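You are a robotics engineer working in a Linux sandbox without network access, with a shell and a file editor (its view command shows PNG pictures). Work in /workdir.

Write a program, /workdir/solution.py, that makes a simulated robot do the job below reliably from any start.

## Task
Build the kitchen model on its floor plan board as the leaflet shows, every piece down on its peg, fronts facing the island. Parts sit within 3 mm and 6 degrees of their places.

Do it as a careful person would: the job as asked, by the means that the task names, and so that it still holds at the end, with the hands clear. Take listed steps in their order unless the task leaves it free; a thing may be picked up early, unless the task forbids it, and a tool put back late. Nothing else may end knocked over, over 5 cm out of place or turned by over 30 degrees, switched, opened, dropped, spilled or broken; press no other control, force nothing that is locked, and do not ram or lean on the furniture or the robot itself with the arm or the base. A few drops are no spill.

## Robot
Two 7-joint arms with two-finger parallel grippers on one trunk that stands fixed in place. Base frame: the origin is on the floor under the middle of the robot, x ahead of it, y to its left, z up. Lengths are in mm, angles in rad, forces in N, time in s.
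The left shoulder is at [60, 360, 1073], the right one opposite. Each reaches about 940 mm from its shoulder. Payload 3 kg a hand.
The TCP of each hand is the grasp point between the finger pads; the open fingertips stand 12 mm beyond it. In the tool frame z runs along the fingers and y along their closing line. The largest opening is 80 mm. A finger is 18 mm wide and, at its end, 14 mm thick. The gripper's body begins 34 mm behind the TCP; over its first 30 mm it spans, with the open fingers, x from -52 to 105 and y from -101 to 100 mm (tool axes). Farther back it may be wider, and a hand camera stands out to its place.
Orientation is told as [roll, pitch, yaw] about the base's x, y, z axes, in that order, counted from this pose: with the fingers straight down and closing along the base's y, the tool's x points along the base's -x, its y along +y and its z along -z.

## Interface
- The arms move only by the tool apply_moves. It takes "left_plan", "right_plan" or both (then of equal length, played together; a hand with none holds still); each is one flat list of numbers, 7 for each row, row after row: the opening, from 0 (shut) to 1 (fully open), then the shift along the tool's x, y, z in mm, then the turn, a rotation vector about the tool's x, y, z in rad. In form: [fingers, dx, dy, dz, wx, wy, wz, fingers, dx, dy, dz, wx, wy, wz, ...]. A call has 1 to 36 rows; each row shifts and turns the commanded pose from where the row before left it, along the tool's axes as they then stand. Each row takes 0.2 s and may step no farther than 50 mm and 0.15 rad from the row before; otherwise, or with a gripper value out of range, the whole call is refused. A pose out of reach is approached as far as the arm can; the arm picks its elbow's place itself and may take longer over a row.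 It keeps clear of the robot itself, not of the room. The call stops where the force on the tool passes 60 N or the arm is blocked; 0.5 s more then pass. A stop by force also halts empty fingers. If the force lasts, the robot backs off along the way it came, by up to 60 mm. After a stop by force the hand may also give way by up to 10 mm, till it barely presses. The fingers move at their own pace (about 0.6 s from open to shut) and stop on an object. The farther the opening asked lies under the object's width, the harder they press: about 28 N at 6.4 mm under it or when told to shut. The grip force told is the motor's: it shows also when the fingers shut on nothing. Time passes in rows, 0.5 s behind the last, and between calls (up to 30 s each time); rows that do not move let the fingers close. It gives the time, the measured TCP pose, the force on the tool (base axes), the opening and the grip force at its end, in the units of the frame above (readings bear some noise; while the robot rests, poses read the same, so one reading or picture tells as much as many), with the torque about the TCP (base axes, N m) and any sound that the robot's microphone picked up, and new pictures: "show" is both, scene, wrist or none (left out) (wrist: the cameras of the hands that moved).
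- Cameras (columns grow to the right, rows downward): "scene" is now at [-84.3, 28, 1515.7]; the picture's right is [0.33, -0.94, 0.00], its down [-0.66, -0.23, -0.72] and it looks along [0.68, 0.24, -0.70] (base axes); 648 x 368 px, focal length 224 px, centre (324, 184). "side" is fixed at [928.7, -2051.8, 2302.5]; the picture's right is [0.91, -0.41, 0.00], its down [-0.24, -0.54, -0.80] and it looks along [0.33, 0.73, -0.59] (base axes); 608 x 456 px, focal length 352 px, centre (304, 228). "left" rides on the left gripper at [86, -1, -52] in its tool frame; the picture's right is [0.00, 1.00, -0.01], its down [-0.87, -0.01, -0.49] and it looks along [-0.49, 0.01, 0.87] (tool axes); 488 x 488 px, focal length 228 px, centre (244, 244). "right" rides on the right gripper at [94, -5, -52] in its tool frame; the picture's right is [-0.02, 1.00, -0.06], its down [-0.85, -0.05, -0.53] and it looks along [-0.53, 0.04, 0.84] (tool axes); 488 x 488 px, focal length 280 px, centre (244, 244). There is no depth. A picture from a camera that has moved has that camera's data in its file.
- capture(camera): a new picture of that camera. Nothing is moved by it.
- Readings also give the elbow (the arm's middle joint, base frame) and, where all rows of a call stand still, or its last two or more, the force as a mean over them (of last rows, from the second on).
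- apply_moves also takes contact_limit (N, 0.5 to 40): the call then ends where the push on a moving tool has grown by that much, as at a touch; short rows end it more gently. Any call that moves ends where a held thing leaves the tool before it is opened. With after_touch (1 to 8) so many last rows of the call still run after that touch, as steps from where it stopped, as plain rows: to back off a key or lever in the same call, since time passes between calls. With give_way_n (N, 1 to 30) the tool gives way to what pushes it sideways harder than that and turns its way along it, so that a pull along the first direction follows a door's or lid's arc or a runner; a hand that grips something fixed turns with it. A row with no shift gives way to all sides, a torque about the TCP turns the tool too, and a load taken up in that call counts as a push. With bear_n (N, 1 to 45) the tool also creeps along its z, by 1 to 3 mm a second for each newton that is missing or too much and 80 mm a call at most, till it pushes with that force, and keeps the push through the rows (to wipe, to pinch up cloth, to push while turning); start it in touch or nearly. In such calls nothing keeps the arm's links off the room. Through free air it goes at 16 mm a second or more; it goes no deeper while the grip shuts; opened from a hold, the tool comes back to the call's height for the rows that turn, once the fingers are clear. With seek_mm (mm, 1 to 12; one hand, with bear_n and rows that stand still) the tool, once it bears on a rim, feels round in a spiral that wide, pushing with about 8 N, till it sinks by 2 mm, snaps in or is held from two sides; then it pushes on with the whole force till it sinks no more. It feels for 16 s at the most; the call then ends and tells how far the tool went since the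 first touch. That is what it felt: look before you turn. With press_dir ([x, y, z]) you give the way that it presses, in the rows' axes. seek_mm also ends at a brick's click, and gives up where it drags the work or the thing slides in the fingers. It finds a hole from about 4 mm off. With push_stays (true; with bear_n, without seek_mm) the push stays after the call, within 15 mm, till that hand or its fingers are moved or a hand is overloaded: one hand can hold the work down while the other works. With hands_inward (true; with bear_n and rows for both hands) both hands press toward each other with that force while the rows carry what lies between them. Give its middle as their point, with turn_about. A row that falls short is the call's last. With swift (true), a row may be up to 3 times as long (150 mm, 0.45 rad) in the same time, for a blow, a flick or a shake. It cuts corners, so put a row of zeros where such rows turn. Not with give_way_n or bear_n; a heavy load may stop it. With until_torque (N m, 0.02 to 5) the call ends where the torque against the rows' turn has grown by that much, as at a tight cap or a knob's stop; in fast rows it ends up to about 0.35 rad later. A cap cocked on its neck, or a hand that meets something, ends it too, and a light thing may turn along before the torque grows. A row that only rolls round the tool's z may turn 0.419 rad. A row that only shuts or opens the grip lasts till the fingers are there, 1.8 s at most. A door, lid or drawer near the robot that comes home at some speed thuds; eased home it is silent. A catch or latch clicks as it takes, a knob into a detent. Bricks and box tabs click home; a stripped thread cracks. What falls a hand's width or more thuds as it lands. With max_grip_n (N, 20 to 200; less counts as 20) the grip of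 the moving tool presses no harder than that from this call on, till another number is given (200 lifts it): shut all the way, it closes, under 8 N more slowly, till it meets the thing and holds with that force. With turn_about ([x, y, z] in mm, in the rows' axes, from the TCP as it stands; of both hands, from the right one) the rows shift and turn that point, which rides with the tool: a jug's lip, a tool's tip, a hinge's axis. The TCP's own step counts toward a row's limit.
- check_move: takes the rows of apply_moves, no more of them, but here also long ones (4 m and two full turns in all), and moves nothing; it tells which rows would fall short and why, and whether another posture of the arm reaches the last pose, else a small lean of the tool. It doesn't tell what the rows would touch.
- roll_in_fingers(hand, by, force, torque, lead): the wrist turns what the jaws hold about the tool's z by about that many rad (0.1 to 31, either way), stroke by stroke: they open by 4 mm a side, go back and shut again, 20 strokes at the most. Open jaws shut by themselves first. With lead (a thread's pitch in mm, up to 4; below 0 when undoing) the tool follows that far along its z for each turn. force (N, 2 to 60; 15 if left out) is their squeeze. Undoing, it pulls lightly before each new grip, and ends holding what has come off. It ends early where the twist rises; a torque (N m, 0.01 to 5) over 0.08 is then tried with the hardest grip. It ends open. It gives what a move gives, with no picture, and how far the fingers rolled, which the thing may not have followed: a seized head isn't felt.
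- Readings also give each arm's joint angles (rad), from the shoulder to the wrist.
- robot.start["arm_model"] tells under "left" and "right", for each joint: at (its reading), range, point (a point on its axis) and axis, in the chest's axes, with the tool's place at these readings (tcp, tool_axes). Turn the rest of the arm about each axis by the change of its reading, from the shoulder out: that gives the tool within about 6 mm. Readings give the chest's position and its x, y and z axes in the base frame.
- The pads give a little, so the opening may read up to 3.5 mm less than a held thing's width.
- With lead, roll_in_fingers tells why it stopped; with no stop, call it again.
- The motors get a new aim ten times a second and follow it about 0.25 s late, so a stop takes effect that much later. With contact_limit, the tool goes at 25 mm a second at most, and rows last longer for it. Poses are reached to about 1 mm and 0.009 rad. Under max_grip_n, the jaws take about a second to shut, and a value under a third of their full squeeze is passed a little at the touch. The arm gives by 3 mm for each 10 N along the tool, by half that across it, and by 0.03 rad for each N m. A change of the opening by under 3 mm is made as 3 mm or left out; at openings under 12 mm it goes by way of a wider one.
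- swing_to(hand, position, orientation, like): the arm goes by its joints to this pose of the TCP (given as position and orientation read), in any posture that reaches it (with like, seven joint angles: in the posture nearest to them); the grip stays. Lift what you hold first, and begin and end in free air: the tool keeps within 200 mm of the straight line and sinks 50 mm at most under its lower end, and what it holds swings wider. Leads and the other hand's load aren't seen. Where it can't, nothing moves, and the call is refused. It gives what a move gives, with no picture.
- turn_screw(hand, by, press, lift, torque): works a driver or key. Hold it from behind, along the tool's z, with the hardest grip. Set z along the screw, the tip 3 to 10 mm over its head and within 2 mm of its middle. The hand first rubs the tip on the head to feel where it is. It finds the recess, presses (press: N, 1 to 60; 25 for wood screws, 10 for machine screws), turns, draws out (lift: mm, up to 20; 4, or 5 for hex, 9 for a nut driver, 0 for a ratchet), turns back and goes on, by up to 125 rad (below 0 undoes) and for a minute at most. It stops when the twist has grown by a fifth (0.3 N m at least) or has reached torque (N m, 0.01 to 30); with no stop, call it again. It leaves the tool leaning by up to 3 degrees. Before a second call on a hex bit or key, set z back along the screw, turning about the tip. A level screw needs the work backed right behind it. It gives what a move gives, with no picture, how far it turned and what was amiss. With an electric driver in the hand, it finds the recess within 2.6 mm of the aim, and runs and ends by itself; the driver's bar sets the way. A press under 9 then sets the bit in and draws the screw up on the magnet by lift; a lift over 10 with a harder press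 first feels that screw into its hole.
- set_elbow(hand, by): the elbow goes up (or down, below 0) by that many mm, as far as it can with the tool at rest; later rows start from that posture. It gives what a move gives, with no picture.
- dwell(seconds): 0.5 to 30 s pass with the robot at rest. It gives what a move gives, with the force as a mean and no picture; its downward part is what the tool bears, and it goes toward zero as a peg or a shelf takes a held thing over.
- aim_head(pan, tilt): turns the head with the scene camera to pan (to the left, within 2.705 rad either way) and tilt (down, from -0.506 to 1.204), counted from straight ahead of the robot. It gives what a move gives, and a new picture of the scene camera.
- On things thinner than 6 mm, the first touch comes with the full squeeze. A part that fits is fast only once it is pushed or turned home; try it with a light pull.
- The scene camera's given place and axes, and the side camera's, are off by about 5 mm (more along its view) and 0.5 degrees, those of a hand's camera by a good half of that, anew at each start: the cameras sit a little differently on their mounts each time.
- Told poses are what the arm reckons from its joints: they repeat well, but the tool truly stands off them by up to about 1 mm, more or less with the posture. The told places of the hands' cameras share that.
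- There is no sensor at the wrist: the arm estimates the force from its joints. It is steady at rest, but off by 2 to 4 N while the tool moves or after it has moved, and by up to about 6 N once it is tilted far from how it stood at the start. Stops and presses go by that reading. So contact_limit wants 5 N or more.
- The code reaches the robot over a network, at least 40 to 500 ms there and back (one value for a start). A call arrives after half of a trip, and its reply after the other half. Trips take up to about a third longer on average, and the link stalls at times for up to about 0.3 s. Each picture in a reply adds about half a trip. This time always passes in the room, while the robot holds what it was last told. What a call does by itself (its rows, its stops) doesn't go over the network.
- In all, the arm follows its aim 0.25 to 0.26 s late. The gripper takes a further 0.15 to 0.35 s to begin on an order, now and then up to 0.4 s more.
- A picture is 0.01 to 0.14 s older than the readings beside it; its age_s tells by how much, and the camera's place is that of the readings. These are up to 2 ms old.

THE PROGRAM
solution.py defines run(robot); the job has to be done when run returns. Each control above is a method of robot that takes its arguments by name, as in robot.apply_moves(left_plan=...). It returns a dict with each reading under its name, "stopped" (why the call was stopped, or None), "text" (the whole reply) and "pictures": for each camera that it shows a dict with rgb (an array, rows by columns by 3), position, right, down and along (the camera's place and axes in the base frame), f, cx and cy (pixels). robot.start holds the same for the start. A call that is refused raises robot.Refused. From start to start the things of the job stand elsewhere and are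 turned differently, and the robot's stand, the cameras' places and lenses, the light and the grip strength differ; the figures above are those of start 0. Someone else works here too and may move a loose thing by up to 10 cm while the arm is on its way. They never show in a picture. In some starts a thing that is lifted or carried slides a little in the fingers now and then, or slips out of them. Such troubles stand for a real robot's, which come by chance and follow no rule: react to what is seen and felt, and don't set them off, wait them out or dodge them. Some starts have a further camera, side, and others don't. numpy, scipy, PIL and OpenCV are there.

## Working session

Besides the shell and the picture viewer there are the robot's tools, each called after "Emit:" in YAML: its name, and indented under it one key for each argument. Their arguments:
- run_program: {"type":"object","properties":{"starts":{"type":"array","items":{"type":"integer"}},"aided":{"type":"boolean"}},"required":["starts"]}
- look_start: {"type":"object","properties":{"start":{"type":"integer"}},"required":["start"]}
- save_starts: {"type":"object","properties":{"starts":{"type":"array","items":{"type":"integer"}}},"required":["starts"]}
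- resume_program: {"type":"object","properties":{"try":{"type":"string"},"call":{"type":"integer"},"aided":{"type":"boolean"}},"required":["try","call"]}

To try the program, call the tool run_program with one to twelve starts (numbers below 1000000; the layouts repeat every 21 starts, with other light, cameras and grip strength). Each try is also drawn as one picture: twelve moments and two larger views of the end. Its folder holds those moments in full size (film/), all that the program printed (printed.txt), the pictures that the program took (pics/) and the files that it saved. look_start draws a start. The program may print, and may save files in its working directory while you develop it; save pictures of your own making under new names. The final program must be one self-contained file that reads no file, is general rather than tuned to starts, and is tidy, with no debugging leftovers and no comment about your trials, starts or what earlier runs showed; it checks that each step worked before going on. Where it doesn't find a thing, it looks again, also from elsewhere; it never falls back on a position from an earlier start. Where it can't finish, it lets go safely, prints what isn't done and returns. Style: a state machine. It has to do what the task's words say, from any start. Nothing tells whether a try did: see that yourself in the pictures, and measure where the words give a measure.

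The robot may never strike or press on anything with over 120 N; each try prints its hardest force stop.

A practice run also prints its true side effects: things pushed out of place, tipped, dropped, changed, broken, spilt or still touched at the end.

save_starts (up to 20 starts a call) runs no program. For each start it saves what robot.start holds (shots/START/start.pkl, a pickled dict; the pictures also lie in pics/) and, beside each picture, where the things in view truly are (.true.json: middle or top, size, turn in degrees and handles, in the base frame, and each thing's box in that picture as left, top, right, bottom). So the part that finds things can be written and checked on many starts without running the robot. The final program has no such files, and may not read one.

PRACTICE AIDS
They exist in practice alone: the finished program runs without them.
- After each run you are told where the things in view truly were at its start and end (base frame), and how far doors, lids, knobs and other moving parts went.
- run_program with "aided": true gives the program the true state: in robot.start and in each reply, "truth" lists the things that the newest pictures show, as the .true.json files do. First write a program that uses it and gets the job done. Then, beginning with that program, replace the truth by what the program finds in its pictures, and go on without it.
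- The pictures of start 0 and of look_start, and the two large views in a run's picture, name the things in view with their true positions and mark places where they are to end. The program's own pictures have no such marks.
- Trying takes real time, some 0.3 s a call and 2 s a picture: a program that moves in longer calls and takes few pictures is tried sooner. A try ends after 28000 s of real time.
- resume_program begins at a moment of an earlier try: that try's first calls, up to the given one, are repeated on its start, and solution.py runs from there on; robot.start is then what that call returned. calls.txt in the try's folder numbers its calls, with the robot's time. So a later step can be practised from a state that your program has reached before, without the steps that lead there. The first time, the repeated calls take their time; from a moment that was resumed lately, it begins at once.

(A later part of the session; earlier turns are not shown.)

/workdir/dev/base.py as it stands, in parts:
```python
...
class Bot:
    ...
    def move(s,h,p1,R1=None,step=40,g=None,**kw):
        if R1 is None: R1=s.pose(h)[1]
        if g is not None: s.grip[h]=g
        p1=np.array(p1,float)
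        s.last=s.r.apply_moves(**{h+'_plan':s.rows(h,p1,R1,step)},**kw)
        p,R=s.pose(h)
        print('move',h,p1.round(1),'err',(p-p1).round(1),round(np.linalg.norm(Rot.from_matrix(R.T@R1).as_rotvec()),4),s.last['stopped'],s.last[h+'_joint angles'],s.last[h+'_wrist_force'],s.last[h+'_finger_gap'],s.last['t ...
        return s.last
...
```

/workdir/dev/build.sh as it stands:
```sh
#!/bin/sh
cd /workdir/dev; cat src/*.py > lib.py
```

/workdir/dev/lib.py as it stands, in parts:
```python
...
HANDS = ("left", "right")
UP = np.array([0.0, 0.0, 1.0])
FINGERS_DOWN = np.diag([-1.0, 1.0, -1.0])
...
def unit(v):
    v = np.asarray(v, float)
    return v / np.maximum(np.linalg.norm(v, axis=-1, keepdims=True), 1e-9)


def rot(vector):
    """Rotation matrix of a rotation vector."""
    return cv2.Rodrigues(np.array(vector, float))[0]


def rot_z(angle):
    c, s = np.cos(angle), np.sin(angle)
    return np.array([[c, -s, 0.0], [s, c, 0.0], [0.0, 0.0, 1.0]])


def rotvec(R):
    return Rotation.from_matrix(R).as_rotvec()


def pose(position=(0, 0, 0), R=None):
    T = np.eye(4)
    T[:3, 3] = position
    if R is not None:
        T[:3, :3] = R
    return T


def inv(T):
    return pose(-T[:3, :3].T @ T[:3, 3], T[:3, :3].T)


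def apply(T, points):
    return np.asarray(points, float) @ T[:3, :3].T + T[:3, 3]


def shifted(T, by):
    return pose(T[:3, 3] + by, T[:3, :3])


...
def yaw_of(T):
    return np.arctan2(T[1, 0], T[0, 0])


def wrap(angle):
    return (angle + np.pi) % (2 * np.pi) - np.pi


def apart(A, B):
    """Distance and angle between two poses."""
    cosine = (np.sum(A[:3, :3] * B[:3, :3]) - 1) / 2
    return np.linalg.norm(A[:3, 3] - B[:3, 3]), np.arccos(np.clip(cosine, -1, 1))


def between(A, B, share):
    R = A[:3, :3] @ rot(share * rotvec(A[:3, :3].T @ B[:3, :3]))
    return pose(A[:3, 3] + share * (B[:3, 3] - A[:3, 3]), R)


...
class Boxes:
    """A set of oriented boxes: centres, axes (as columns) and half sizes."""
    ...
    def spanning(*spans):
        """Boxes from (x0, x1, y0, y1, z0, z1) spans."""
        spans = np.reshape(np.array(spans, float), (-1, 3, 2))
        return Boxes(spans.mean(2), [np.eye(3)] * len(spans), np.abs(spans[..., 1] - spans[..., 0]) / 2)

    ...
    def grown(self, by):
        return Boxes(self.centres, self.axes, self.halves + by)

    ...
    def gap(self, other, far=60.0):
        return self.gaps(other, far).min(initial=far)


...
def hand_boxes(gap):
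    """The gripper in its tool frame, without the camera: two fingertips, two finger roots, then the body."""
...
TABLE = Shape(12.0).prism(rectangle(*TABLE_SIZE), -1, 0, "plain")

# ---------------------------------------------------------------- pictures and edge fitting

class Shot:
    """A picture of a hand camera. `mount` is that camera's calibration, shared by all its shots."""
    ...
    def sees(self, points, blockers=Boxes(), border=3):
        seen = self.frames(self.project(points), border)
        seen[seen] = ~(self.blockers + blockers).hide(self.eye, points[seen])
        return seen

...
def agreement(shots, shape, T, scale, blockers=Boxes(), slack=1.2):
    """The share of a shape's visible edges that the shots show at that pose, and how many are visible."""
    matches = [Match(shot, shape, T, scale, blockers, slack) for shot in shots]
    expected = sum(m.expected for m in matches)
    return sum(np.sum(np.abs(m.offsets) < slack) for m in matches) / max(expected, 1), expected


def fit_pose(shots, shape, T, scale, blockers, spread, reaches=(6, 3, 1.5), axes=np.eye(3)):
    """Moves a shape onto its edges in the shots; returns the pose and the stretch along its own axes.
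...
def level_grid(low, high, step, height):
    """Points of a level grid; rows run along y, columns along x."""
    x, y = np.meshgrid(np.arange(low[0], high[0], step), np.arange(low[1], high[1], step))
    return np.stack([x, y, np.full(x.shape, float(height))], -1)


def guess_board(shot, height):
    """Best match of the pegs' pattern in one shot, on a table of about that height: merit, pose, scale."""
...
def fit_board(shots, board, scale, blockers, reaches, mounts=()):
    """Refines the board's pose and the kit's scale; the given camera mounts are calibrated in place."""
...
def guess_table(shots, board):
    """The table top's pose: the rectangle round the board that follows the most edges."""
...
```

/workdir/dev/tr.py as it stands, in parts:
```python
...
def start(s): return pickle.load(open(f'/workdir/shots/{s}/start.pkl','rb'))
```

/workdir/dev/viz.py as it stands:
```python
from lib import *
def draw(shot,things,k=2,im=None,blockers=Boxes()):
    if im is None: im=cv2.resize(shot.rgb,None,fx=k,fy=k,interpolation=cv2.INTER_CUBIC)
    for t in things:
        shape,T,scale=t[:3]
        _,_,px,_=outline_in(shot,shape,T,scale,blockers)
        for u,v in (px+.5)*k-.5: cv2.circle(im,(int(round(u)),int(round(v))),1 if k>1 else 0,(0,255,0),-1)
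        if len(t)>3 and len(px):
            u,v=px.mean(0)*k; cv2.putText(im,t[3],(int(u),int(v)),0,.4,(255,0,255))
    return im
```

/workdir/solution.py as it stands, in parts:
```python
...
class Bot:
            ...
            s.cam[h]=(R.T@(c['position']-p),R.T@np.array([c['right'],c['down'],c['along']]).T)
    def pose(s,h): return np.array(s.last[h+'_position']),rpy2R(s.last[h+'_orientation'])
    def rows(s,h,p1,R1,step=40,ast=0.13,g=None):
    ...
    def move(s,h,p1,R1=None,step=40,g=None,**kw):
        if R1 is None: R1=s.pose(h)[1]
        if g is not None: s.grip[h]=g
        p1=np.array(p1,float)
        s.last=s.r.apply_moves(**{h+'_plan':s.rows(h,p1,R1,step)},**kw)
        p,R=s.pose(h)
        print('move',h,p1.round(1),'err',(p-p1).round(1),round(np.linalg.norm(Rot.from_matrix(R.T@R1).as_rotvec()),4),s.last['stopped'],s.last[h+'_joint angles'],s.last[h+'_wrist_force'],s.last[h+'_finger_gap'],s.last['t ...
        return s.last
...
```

```bash
cd /workdir/dev; cat > src/40_arm.py <<'E'


# ---------------------------------------------------------------- arms

UPPER_ARM, FOREARM, WRIST_OFFSET, HAND_LENGTH = 326.6, 392.8, 88.0, 207.0
SPAN = (222.0, 714.0)           # shoulder to wrist, folded and stretched
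TWIST = 2.72                    # usable turn of the last joint to either side of its middle
FULL_GAP = 80.0


class Trouble(Exception):
    """A step didn't go as planned."""


class Arm:
    """One arm: its readings, its commanded pose, its reach and the room that it takes."""

    def __init__(self, robot, hand):
        self.robot, self.hand = robot, hand
        self.side = 1.0 if hand == "left" else -1.0
        model = robot.start["arm_model"][hand]
        self.read(robot.start)
        self.shoulder = np.array(model["point"][0]) + self.tool[:3, 3] - model["tcp"]
        self.aim, self.opening = self.tool, self.gap
        self.mount = np.zeros(6)
        self.lens = inv(self.tool) @ Shot(self.picture(), self.mount, self.tool, Boxes()).told

    def read(self, reply):
        R = Rotation.from_euler("xyz", reply[self.hand + "_orientation"]).as_matrix() @ FINGERS_DOWN
        self.tool = pose(reply[self.hand + "_position"], R)
        self.gap = reply[self.hand + "_finger_gap"]
        self.force = np.array(reply[self.hand + "_wrist_force"])
        self.elbow = np.array(reply[self.hand + "_elbow"])
        self.stopped, self.text = reply["stopped"], reply["text"]

    def picture(self):
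        return self.robot.capture(camera=self.hand)["pictures"][self.hand]

    def shoot(self):
        return Shot(self.picture(), self.mount, self.tool, hand_boxes(self.gap)[:5].grown(2.5).at(self.tool))

    def preview(self, tool, like):
        """A shot without a picture of its own, to tell what the camera would see from that tool pose."""
        camera = tool @ self.lens
        picture = dict(rgb=like.rgb, position=camera[:3, 3], right=camera[:3, 0], down=camera[:3, 1],
                       along=camera[:3, 2], f=like.f, cx=like.centre[0], cy=like.centre[1])
        return Shot(picture, self.mount, tool, hand_boxes(FULL_GAP)[:5].grown(2.5).at(tool))

    def follow(self, waypoints, pace=45.0, turn=0.14, opening=None, rest=1, **options):
        """Moves through the waypoints at that pace per row; tells whether the move ran without a stop."""
        if opening is not None:
            self.opening = float(np.clip(opening, 0, FULL_GAP))
        steps, at = [], self.aim
        for target in waypoints:
            distance, angle = apart(at, target)
            count = int(np.ceil(max(distance / pace, angle / turn) - 1e-4))
            steps += [between(at, target, (i + 1) / count) for i in range(count)]
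            at = target
        steps += [at] * max(rest, not steps)
        for first in range(0, len(steps), 36):
            rows = []
            for step in steps[first:first + 36]:
                change = inv(self.aim) @ step
                rows += [self.opening / FULL_GAP, *change[:3, 3], *rotvec(change[:3, :3])]
                self.aim = step
            self.read(self.robot.apply_moves(**{self.hand + "_plan": [float(v) for v in rows]}, **options))
            distance, angle = apart(self.aim, self.tool)
            if self.stopped or distance > 8 or angle > 0.08:
                self.aim = self.tool
                return False
        return True

    def wrist(self, tools):
        """Where the hand hangs from the wrist, and the way from there to the wrist's middle."""
        along = tools[..., :3, 2]
        root = tools[..., :3, 3] - HAND_LENGTH * along
        back = self.shoulder - root
        return root, unit(back - along * np.sum(back * along, -1, keepdims=True))

    def span(self, tools):
        root, way = self.wrist(tools)
        return np.linalg.norm(root + WRIST_OFFSET * way - self.shoulder, axis=-1)

    def lean_and_heading(self, tools):
        """Splits orientations into a lean off the plumb line and a heading within the last joint's range."""
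        along, across = tools[..., :3, 2], tools[..., :3, 0]
        level = -across[..., :2] - along[..., :2] * (across[..., 2:] / np.maximum(1 - along[..., 2:], 1e-6))
        middle = self.easy_heading(tools)
        heading = middle + wrap(np.arctan2(level[..., 1], level[..., 0]) - middle)
        return unit(np.cross(-UP, along)) * np.arccos(np.clip(-along[..., 2:], -1, 1)), heading

    def easy_heading(self, tools):
        out = tools[..., :3, 3] - HAND_LENGTH * tools[..., :3, 2] - self.shoulder
        return np.arctan2(out[..., 1], out[..., 0]) - self.side * np.pi / 4

    def twist(self, tools):
        return np.abs(self.lean_and_heading(tools)[1] - self.easy_heading(tools))

    def reaches(self, tools, spare=0.0):
        span = self.span(tools)
        return (span > SPAN[0] + spare) & (span < SPAN[1] - spare) & (self.twist(tools) < TWIST)

    def within_reach(self, tool):
        """The pose, shifted level towards or away from the shoulder as far as the arm needs."""
        for _ in range(4):
            span = self.span(tool)
            excess = span - np.clip(span, SPAN[0] + 1, SPAN[1] - 1)
            if abs(excess) < 0.2:
                break
            tool = shifted(tool, -excess * unit((self.wrist(tool)[0] - self.shoulder) * [1, 1, 0]))
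        return tool

    def confirms(self, waypoints):
        """Asks the robot whether it can follow the waypoints from where it stands."""
        keep = np.unique(np.linspace(0, len(waypoints) - 1, min(36, len(waypoints))).round().astype(int))
        rows, at = [], self.aim
        for i in keep:
            change = inv(at) @ waypoints[i]
            rows += [self.opening / FULL_GAP, *change[:3, 3], *rotvec(change[:3, :3])]
            at = waypoints[i]
        try:
            return "fall short" not in self.robot.check_move(**{self.hand + "_plan": [float(v) for v in rows]})["text"]
        except self.robot.Refused:
            return False

    def body(self, gap):
        """The hand with its camera and bracket, in the tool frame."""
        camera = Boxes.spanning((-14, 14, -14, 14, -27, 1)).at(self.lens)
        bracket = Boxes.spanning((30, self.lens[0, 3], -12, 12, -100, self.lens[2, 3] - 16))
        return hand_boxes(gap) + camera + bracket

    def wrist_box(self, tool):
        root, way = self.wrist(tool)
        frame = pose(root, np.array([way, np.cross(tool[:3, 2], way), tool[:3, 2]]).T)
        return Boxes.spanning((30, 170, 56 * self.side, -125 * self.side, -70, 55)).at(frame)

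    def sweep(self, start, goal, step=30.0):
        """Poses from start to goal that turn the hand the way round that its last joint allows."""
        (lean0, heading0), (lean1, heading1) = self.lean_and_heading(start), self.lean_and_heading(goal)
        travel = goal[:3, 3] - start[:3, 3]
        turn = np.hypot(heading1 - heading0, np.linalg.norm(lean1 - lean0))
        count = max(1, int(np.ceil(max(np.linalg.norm(travel) / step, turn / 0.125))))
        return [pose(start[:3, 3] + k * travel,
                     rot(lean0 + k * (lean1 - lean0)) @ rot_z(heading0 + k * (heading1 - heading0)) @ FINGERS_DOWN)
                for k in np.arange(1, count + 1) / count]

    def clearance(self, tool, body, obstacles):
        return (body.at(tool) + self.wrist_box(tool)).gap(obstacles, 30.0)

    def route(self, start, goal, body, obstacles, margin=14.0):
        """The lowest way from start to goal that keeps the body clear, or None."""
        ends = [(end, self.clearance(end, body, obstacles)) for end in (start, goal)]

        def clear(tool):
            need = min([margin] + [room - 1.5 + 0.1 * apart(end, tool)[0] for end, room in ends])
            return self.clearance(tool, body, obstacles) >= need

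        floor = max(start[2, 3], goal[2, 3])
        for rise, pull in ((0, 0), (25, 0), (50, 0), (80, 0), (110, 0), (140, 0), (30, 90), (80, 90), (140, 90),
                           (80, 180), (140, 180), (220, 0), (220, 120), (320, 0), (400, 100)):
            corners = [shifted(end, (floor + rise - end[2, 3]) * UP) for end in (start, goal)]
            if pull:
                corners[1:1] = [shifted(corner, [-pull, 0, 0]) for corner in corners]
            corners = [start] + [self.within_reach(corner) for corner in corners] + [goal]
            way = [self.within_reach(tool) for a, b in zip(corners, corners[1:])
                   if max(apart(a, b)) > 0.01 for tool in self.sweep(a, b, 42.0)][:-1] + [goal]
            if all(clear(tool) for tool in way[::-1]) and all(
                    clear(between(a, b, 0.5)) for a, b in zip([start] + way, way)):
                return way
        return None
E
cat > collect.py <<'E'
import pickle,sys,time
LEAF=Boxes.spanning((0,200,-470,-40,0,300)).at(pose((95,0,0),rot([0,.25,0])))
ROOM=Boxes.spanning((-1500,1500,480,700,-700,1500),(-310,310,-480,480,-40,0),(-200,900,-900,-540,-40,320),(370,900,-900,480,-40,320))+LEAF
def run(robot):
    sys.stdout=open('log.txt','w')
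    arms={h:Arm(robot,h) for h in HANDS}
    TR={}
    shots=[]
    def snap(a,tag):
        r=robot.capture(camera=a.hand)
        for t in r['truth']: TR[t['name']+str([round(c/15) for c in t['centre']] if 'stool' in t['name'] else '')]=t
        s=Shot(r['pictures'][a.hand],a.mount,a.tool,hand_boxes(a.gap)[:5].grown(2.5).at(a.tool))
        shots.append(s); log.append(dict(h=a.hand,pic=r['pictures'][a.hand],tool=a.tool,tag=tag,truth=r['truth']))
        print(a.hand,tag,a.tool[:3,3],a.elbow,a.stopped,a.text.split('\n')[0],[l for l in a.text.split('\n') if a.hand+'_joint' in l],a.twist(a.tool))
        return s
    log=[]
    like={}
    for a in arms.values(): a.follow([shifted(a.aim,(1140-a.aim[2,3])*UP),pose((380,a.side*330,1140),FINGERS_DOWN)])
    for a,views in ((arms['left'],((380,330,0),(520,330,-.7))),(arms['right'],((380,-100,0),(560,-120,.7)))):
        for x,y,hd in views:
            a.follow(a.sweep(a.aim,pose((x,y,1140),rot_z(hd)@rot([0,.15 if hd==0 else 0,0])@FINGERS_DOWN),45)); like[a.hand]=snap(a,'over')
    G=max((guess_board(sh,740) for sh in shots),key=lambda g:g[0])
    mounts=[a.mount for a in arms.values()]
    B,sc=fit_board(shots,G[1],G[2],Boxes(),(6,4))
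    B,sc=fit_board(shots,B,sc,Boxes(),(4,3,2,1.5),mounts)
    T=guess_table(shots,B)
    T,_=fit_pose(shots,TABLE,T,1,LEAF.at(T),[20,20,0,0,0,.05],(6,4,3))
    print(B[:3,3],sc,T[:3,3],yaw_of(T),agreement(shots,TABLE,T,1,LEAF.at(T),3))
    room=ROOM.at(T)+Boxes.spanning((-310,310,-480,480,0,135)).at(T)
    cells=level_grid((-285,-455),(310,480),57,20).reshape(-1,3)
    cells=apply(T,cells[(cells[:,0]<100)|(cells[:,1]>-40)])
    onb=np.linalg.norm(cells[:,:2]-B[:2,3],axis=1)<120
    C=[]
    for i,a in enumerate(arms.values()):
        body=a.body(80)
        for x,y,hd in itertools.product((-290,-200,-100,0,100,200),range(-400,401,100),np.arange(8)*np.pi/4):
            for z in (200,340):
                t=T@pose((x,y,z),rot_z(hd)@FINGERS_DOWN)
                if y*a.side>=-100 and t[0,3]>300 and a.reaches(t,10) and a.clearance(t,body,room)>20:
                    pv=a.preview(t,like[a.hand]); d=pv.eye-cells
                    q=pv.sees(cells,LEAF.at(T),25)*np.clip(320/np.linalg.norm(d,axis=1),0,1)**3
                    az=np.arctan2(d[:,1],d[:,0])[:,None]-np.arange(4)*np.pi/2-np.pi/4
                    w=q[:,None]*np.clip(np.cos(az)*np.minimum(1,np.hypot(d[:,0],d[:,1])/120)[:,None]/.75,0,1)
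                    C.append((a,t,np.concatenate([w.ravel(),w[onb].ravel()*(i==0),w[onb].ravel()*(i==1)])))
                    break
    W=np.array([c[2] for c in C]);have=np.zeros(W.shape[1]);chosen=[]
    for k in range(22):
        g=np.maximum(W-have,0).sum(1);j=g.argmax();have=np.maximum(have,W[j]);chosen.append(C[j]);print('gain',g[j])
    for a in arms.values():
        other=arms['left' if a.hand=='right' else 'right']
        other.follow(other.route(other.aim,pose((330,other.side*370,1300),FINGERS_DOWN),other.body(80),room))
        todo=[t for b,t,_ in chosen if b is a]
        while todo:
            t=todo.pop(int(np.argmin([len(a.sweep(a.aim,t,45)) for t in todo])))
            way=a.route(a.aim,t,a.body(80),room)
            if way is None or not a.confirms(way): print('no way',t[:3,3],way is None); continue
            if not a.follow(way): print('SHORT',apart(a.tool,t))
            snap(a,'survey')
    pickle.dump(dict(log=log,truth=TR,table=T,board=B,scale=sc,start={k:v for k,v in robot.start.items() if k!='pictures'}),open('log.pkl','wb'))
    sys.stdout.flush()
E
./build.sh; cat lib.py collect.py > ../solution.py
```

```text
(no output)
```

Emit:
run_program:
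  starts: [14]
  aided: true

```text
start 14: the program ran to its end; ended at 87 s after 81 calls; force stops 0; side effects: none; picture: runs/007_start14/film.png
truly, at the start (base frame, mm): floor plan board middle [725.0, 147.0, 745.0], turned -84.0 degrees; corner block middle [706.0, 552.0, 754.0], turned -162.0 degrees; narrow cabinet block middle [794.0, -198.0, 754.0], turned 9.0 degrees; drawer block middle [570.0, 313.0, 754.0], turned -93.0 degrees; dishwasher block middle [732.0, 344.0, 754.0], turned -43.0 degrees; sink block middle [570.0, 146.0, 754.0], turned 81.0 degrees; wide cabinet block middle [669.0, -98.0, 754.0], turned -59.0 degrees; microwave block middle [921.0, 148.0, 786.0], turned -121.0 degrees; fridge block middle [609.0, 391.0, 786.0], turned 64.0 degrees; oven block middle [602.0, 523.0, 786.0], turned -164.0 degrees; pantry block middle [945.0, 249.0, 786.0], turned -2.0 degrees; cupboard wall block middle [814.0, 452.0, 745.0], turned -172.0 degrees; island block middle [583.0, -147.0, 753.0], turned 131.0 degrees; model island slab middle [727.0, -211.0, 738.0], turned 82.0 degrees; hob block middle [606.0, -267.0, 735.0], turned -104.0 degrees; model bowl piece middle [680.0, -155.0, 738.0], turned -139.0 degrees
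truly, at the end (base frame, mm): floor plan board middle [725.0, 147.0, 745.0], turned -84.0 degrees; corner block middle [706.0, 552.0, 754.0], turned -162.0 degrees; narrow cabinet block middle [794.0, -198.0, 754.0], turned 9.0 degrees; drawer block middle [570.0, 313.0, 754.0], turned -93.0 degrees; dishwasher block middle [732.0, 344.0, 754.0], turned -43.0 degrees; sink block middle [570.0, 146.0, 754.0], turned 81.0 degrees; wide cabinet block middle [669.0, -98.0, 754.0], turned -59.0 degrees; microwave block middle [921.0, 148.0, 786.0], turned -121.0 degrees; fridge block middle [609.0, 391.0, 786.0], turned 64.0 degrees; oven block middle [602.0, 523.0, 786.0], turned -164.0 degrees; pantry block middle [945.0, 249.0, 786.0], turned -2.0 degrees; cupboard wall block middle [814.0, 452.0, 745.0], turned -172.0 degrees; island block middle [583.0, -147.0, 753.0], turned 131.0 degrees; model island slab middle [727.0, -211.0, 738.0], turned 82.0 degrees; hob block middle [606.0, -267.0, 735.0], turned -104.0 degrees; model stool piece middle [744.0, -24.0, 750.0], turned 131.0 degrees
```

```bash
cd /workdir/runs; d=$(ls -d * | tail -1); echo $d; cut -c1-200 $d/log.txt | sed 's/_joint angles//' | grep -v gain; grep gain $d/log.txt | cut -c6-10 | xargs; df -h /workdir | tail -1
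```

```text
007_start14
left over [ 380.1  329.9 1140.1] [ -68.1  355.8 1373.1] None t: 6.5 ['left: [0.007, -0.658, 0.065, 2.48, 0.047, 1.468, 0.045]'] 0.8723418740546096
left over [ 520.2  329.7 1139.9] [  44.8  365.9 1399.1] None t: 8.7 ['left: [0.126, -0.304, -0.054, 2.218, -0.017, 1.23, -0.621]'] 0.14970819174859518
right over [ 379.9 -100.4 1139.3] [   8.1 -357.  1395. ] None t: 10.8 ['right: [0.353, -0.396, 0.25, 2.271, 0.182, 1.384, 0.532]'] 1.4210867215255738
right over [ 560.5 -121.  1139.1] [ 128.8 -326.1 1391.1] None t: 13.0 ['right: [0.314, -0.019, 0.131, 1.915, 0.002, 1.246, -0.257]'] 0.5302515996117356
[726.93378174 147.23837529 728.21266898] 1.0485787415738161 [812.10943522 141.71582685 728.21266898] -0.04376789898241835 (np.float64(0.9722735674676525), 541)
left survey [535.2 454.5 927.8] [ 153.9  376.9 1385.3] None t: 21.5 ['left: [-0.047, 0.04, -0.148, 2.435, 0.007, 0.672, -0.243]'] 0.5477003563540852
left survey [725.6 445.7 928.2] [ 288.   387.1 1305. ] None t: 24.0 ['left: [-0.108, 0.524, -0.021, 1.707, 0.012, 0.913, -0.963]'] 0.1710014436087235
left survey [824.5 441.2 928. ] [ 354.8  378.  1211. ] None t: 26.4 ['left: [-0.023, 0.88, -0.134, 1.103, 0.117, 1.164, -0.197]'] 0.6368294493725086
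left survey [816.3 241.8 928. ] [ 346.  292. 1215.] None t: 29.0 ['left: [0.295, 0.873, -0.223, 1.129, 0.187, 1.159, 0.819]'] 1.6835602739103361
left survey [707.9  45.3 928.2] [ 286.   225.1 1266.1] None t: 31.3 ['left: [0.595, 0.686, -0.185, 1.447, 0.138, 1.021, 1.122]'] 1.9806840360577587
left survey [612.2 150.3 928.2] [ 222.2  299.  1350.1] None t: 35.0 ['left: [0.353, 0.304, 0.01, 2.058, -0.002, 0.777, -0.466]'] 0.3168552179435338
left survey [824.3 441.7 927.2] [ 353.   406.  1208.9] None t: 38.6 ['left: [-0.199, 0.887, 0.152, 1.094, -0.129, 1.175, -2.447]'] 1.716801566871277
left survey [811.6 141.4 928.3] [ 362.   301.1 1183.8] None t: 41.5 ['left: [0.108, 0.981, 0.328, 0.955, -0.286, 1.244, -2.791]'] 2.111754678012291
left survey [816.5 241.4 928. ] [ 354.9  343.1 1212.1] None t: 43.1 ['left: [-0.024, 0.885, 0.29, 1.121, -0.243, 1.169, -2.922]'] 2.241211339516041
left survey [720.6 345.7 928.3] [ 282.9  391.9 1309. ] None t: 45.1 ['left: [-0.257, 0.517, 0.316, 1.752, -0.197, 0.906, -3.039]'] 2.3749804605816163
left survey [624.7 449.5 928.2] [ 215.   407.9 1356.9] None t: 47.1 ['left: [-0.456, 0.271, 0.305, 2.124, -0.119, 0.764, -3.257]'] 2.5536561472873007
left survey [824.6 441.  928. ] [ 352.2  417.1 1208. ] None t: 49.3 ['left: [-0.267, 0.897, 0.267, 1.093, -0.227, 1.182, -3.192]'] 2.501517170427153
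right survey [ 595.  -249.8  927.8] [ 198.1 -328.  1367. ] None t: 62.2 ['right: [0.267, 0.194, -0.063, 2.224, 0.012, 0.724, -0.541]'] 0.2528334754244441
right survey [ 599.1 -149.4  927.5] [ 214.1 -300.  1355. ] None t: 63.9 ['right: [0.367, 0.276, 0.005, 2.101, -0.002, 0.764, -0.363]'] 0.4201753421637724
right survey [612.1 149.8 927.9] [ 273.  -173.1 1234.9] None t: 66.7 ['right: [0.702, 0.798, 0.063, 1.243, -0.051, 1.101, 0.033]'] 0.7935919077396392
right survey [527.1 254.  927.8] [ 237.1 -121.2 1207.9] None t: 69.2 ['right: [0.944, 0.888, -0.038, 1.082, 0.031, 1.169, 0.953]'] 1.7509767669510126
right survey [603.8 -50.3 927.9] [ 218.  -236.  1331.1] None t: 71.8 ['right: [0.777, 0.414, -0.279, 1.909, 0.154, 0.841, 1.246]'] 2.1302519509309525
right survey [ 699.  -154.5  927.8] [ 281.  -297.9 1305.1] None t: 76.7 ['right: [0.246, 0.525, 0.077, 1.705, -0.051, 0.916, -1.182]'] 0.4279691134730772
right survey [ 794.5 -258.6  928.1] [ 336.1 -339.  1245.9] None t: 79.1 ['right: [0.033, 0.761, 0.147, 1.316, -0.117, 1.072, -2.117]'] 1.3890308966678777
right survey [ 799.  -158.5  927.8] [ 351.1 -311.1 1213. ] None t: 81.6 ['right: [0.086, 0.881, 0.291, 1.129, -0.25, 1.162, -2.721]'] 2.0416259833314747
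right survey [707.5  45.9 928.3] [ 326. -234. 1214.] None t: 84.0 ['right: [0.349, 0.88, 0.339, 1.141, -0.286, 1.162, -2.416]'] 1.754190755706226
right survey [611.5 149.7 928.3] [ 306.1 -206.9 1224. ] None t: 86.5 ['right: [0.421, 0.859, 0.494, 1.232, -0.408, 1.147, -2.948]'] 2.3513220865254727
92.37 73.02 57.43 52.69 44.88 37.02 34.25 24.75 22.27 21.34 14.17 13.92 13.80 12.15 11.08 9.510 9.338 6.370 5.550 4.906 4.714 4.546
/dev/vda        252G  1.7G   80G   3% /
```

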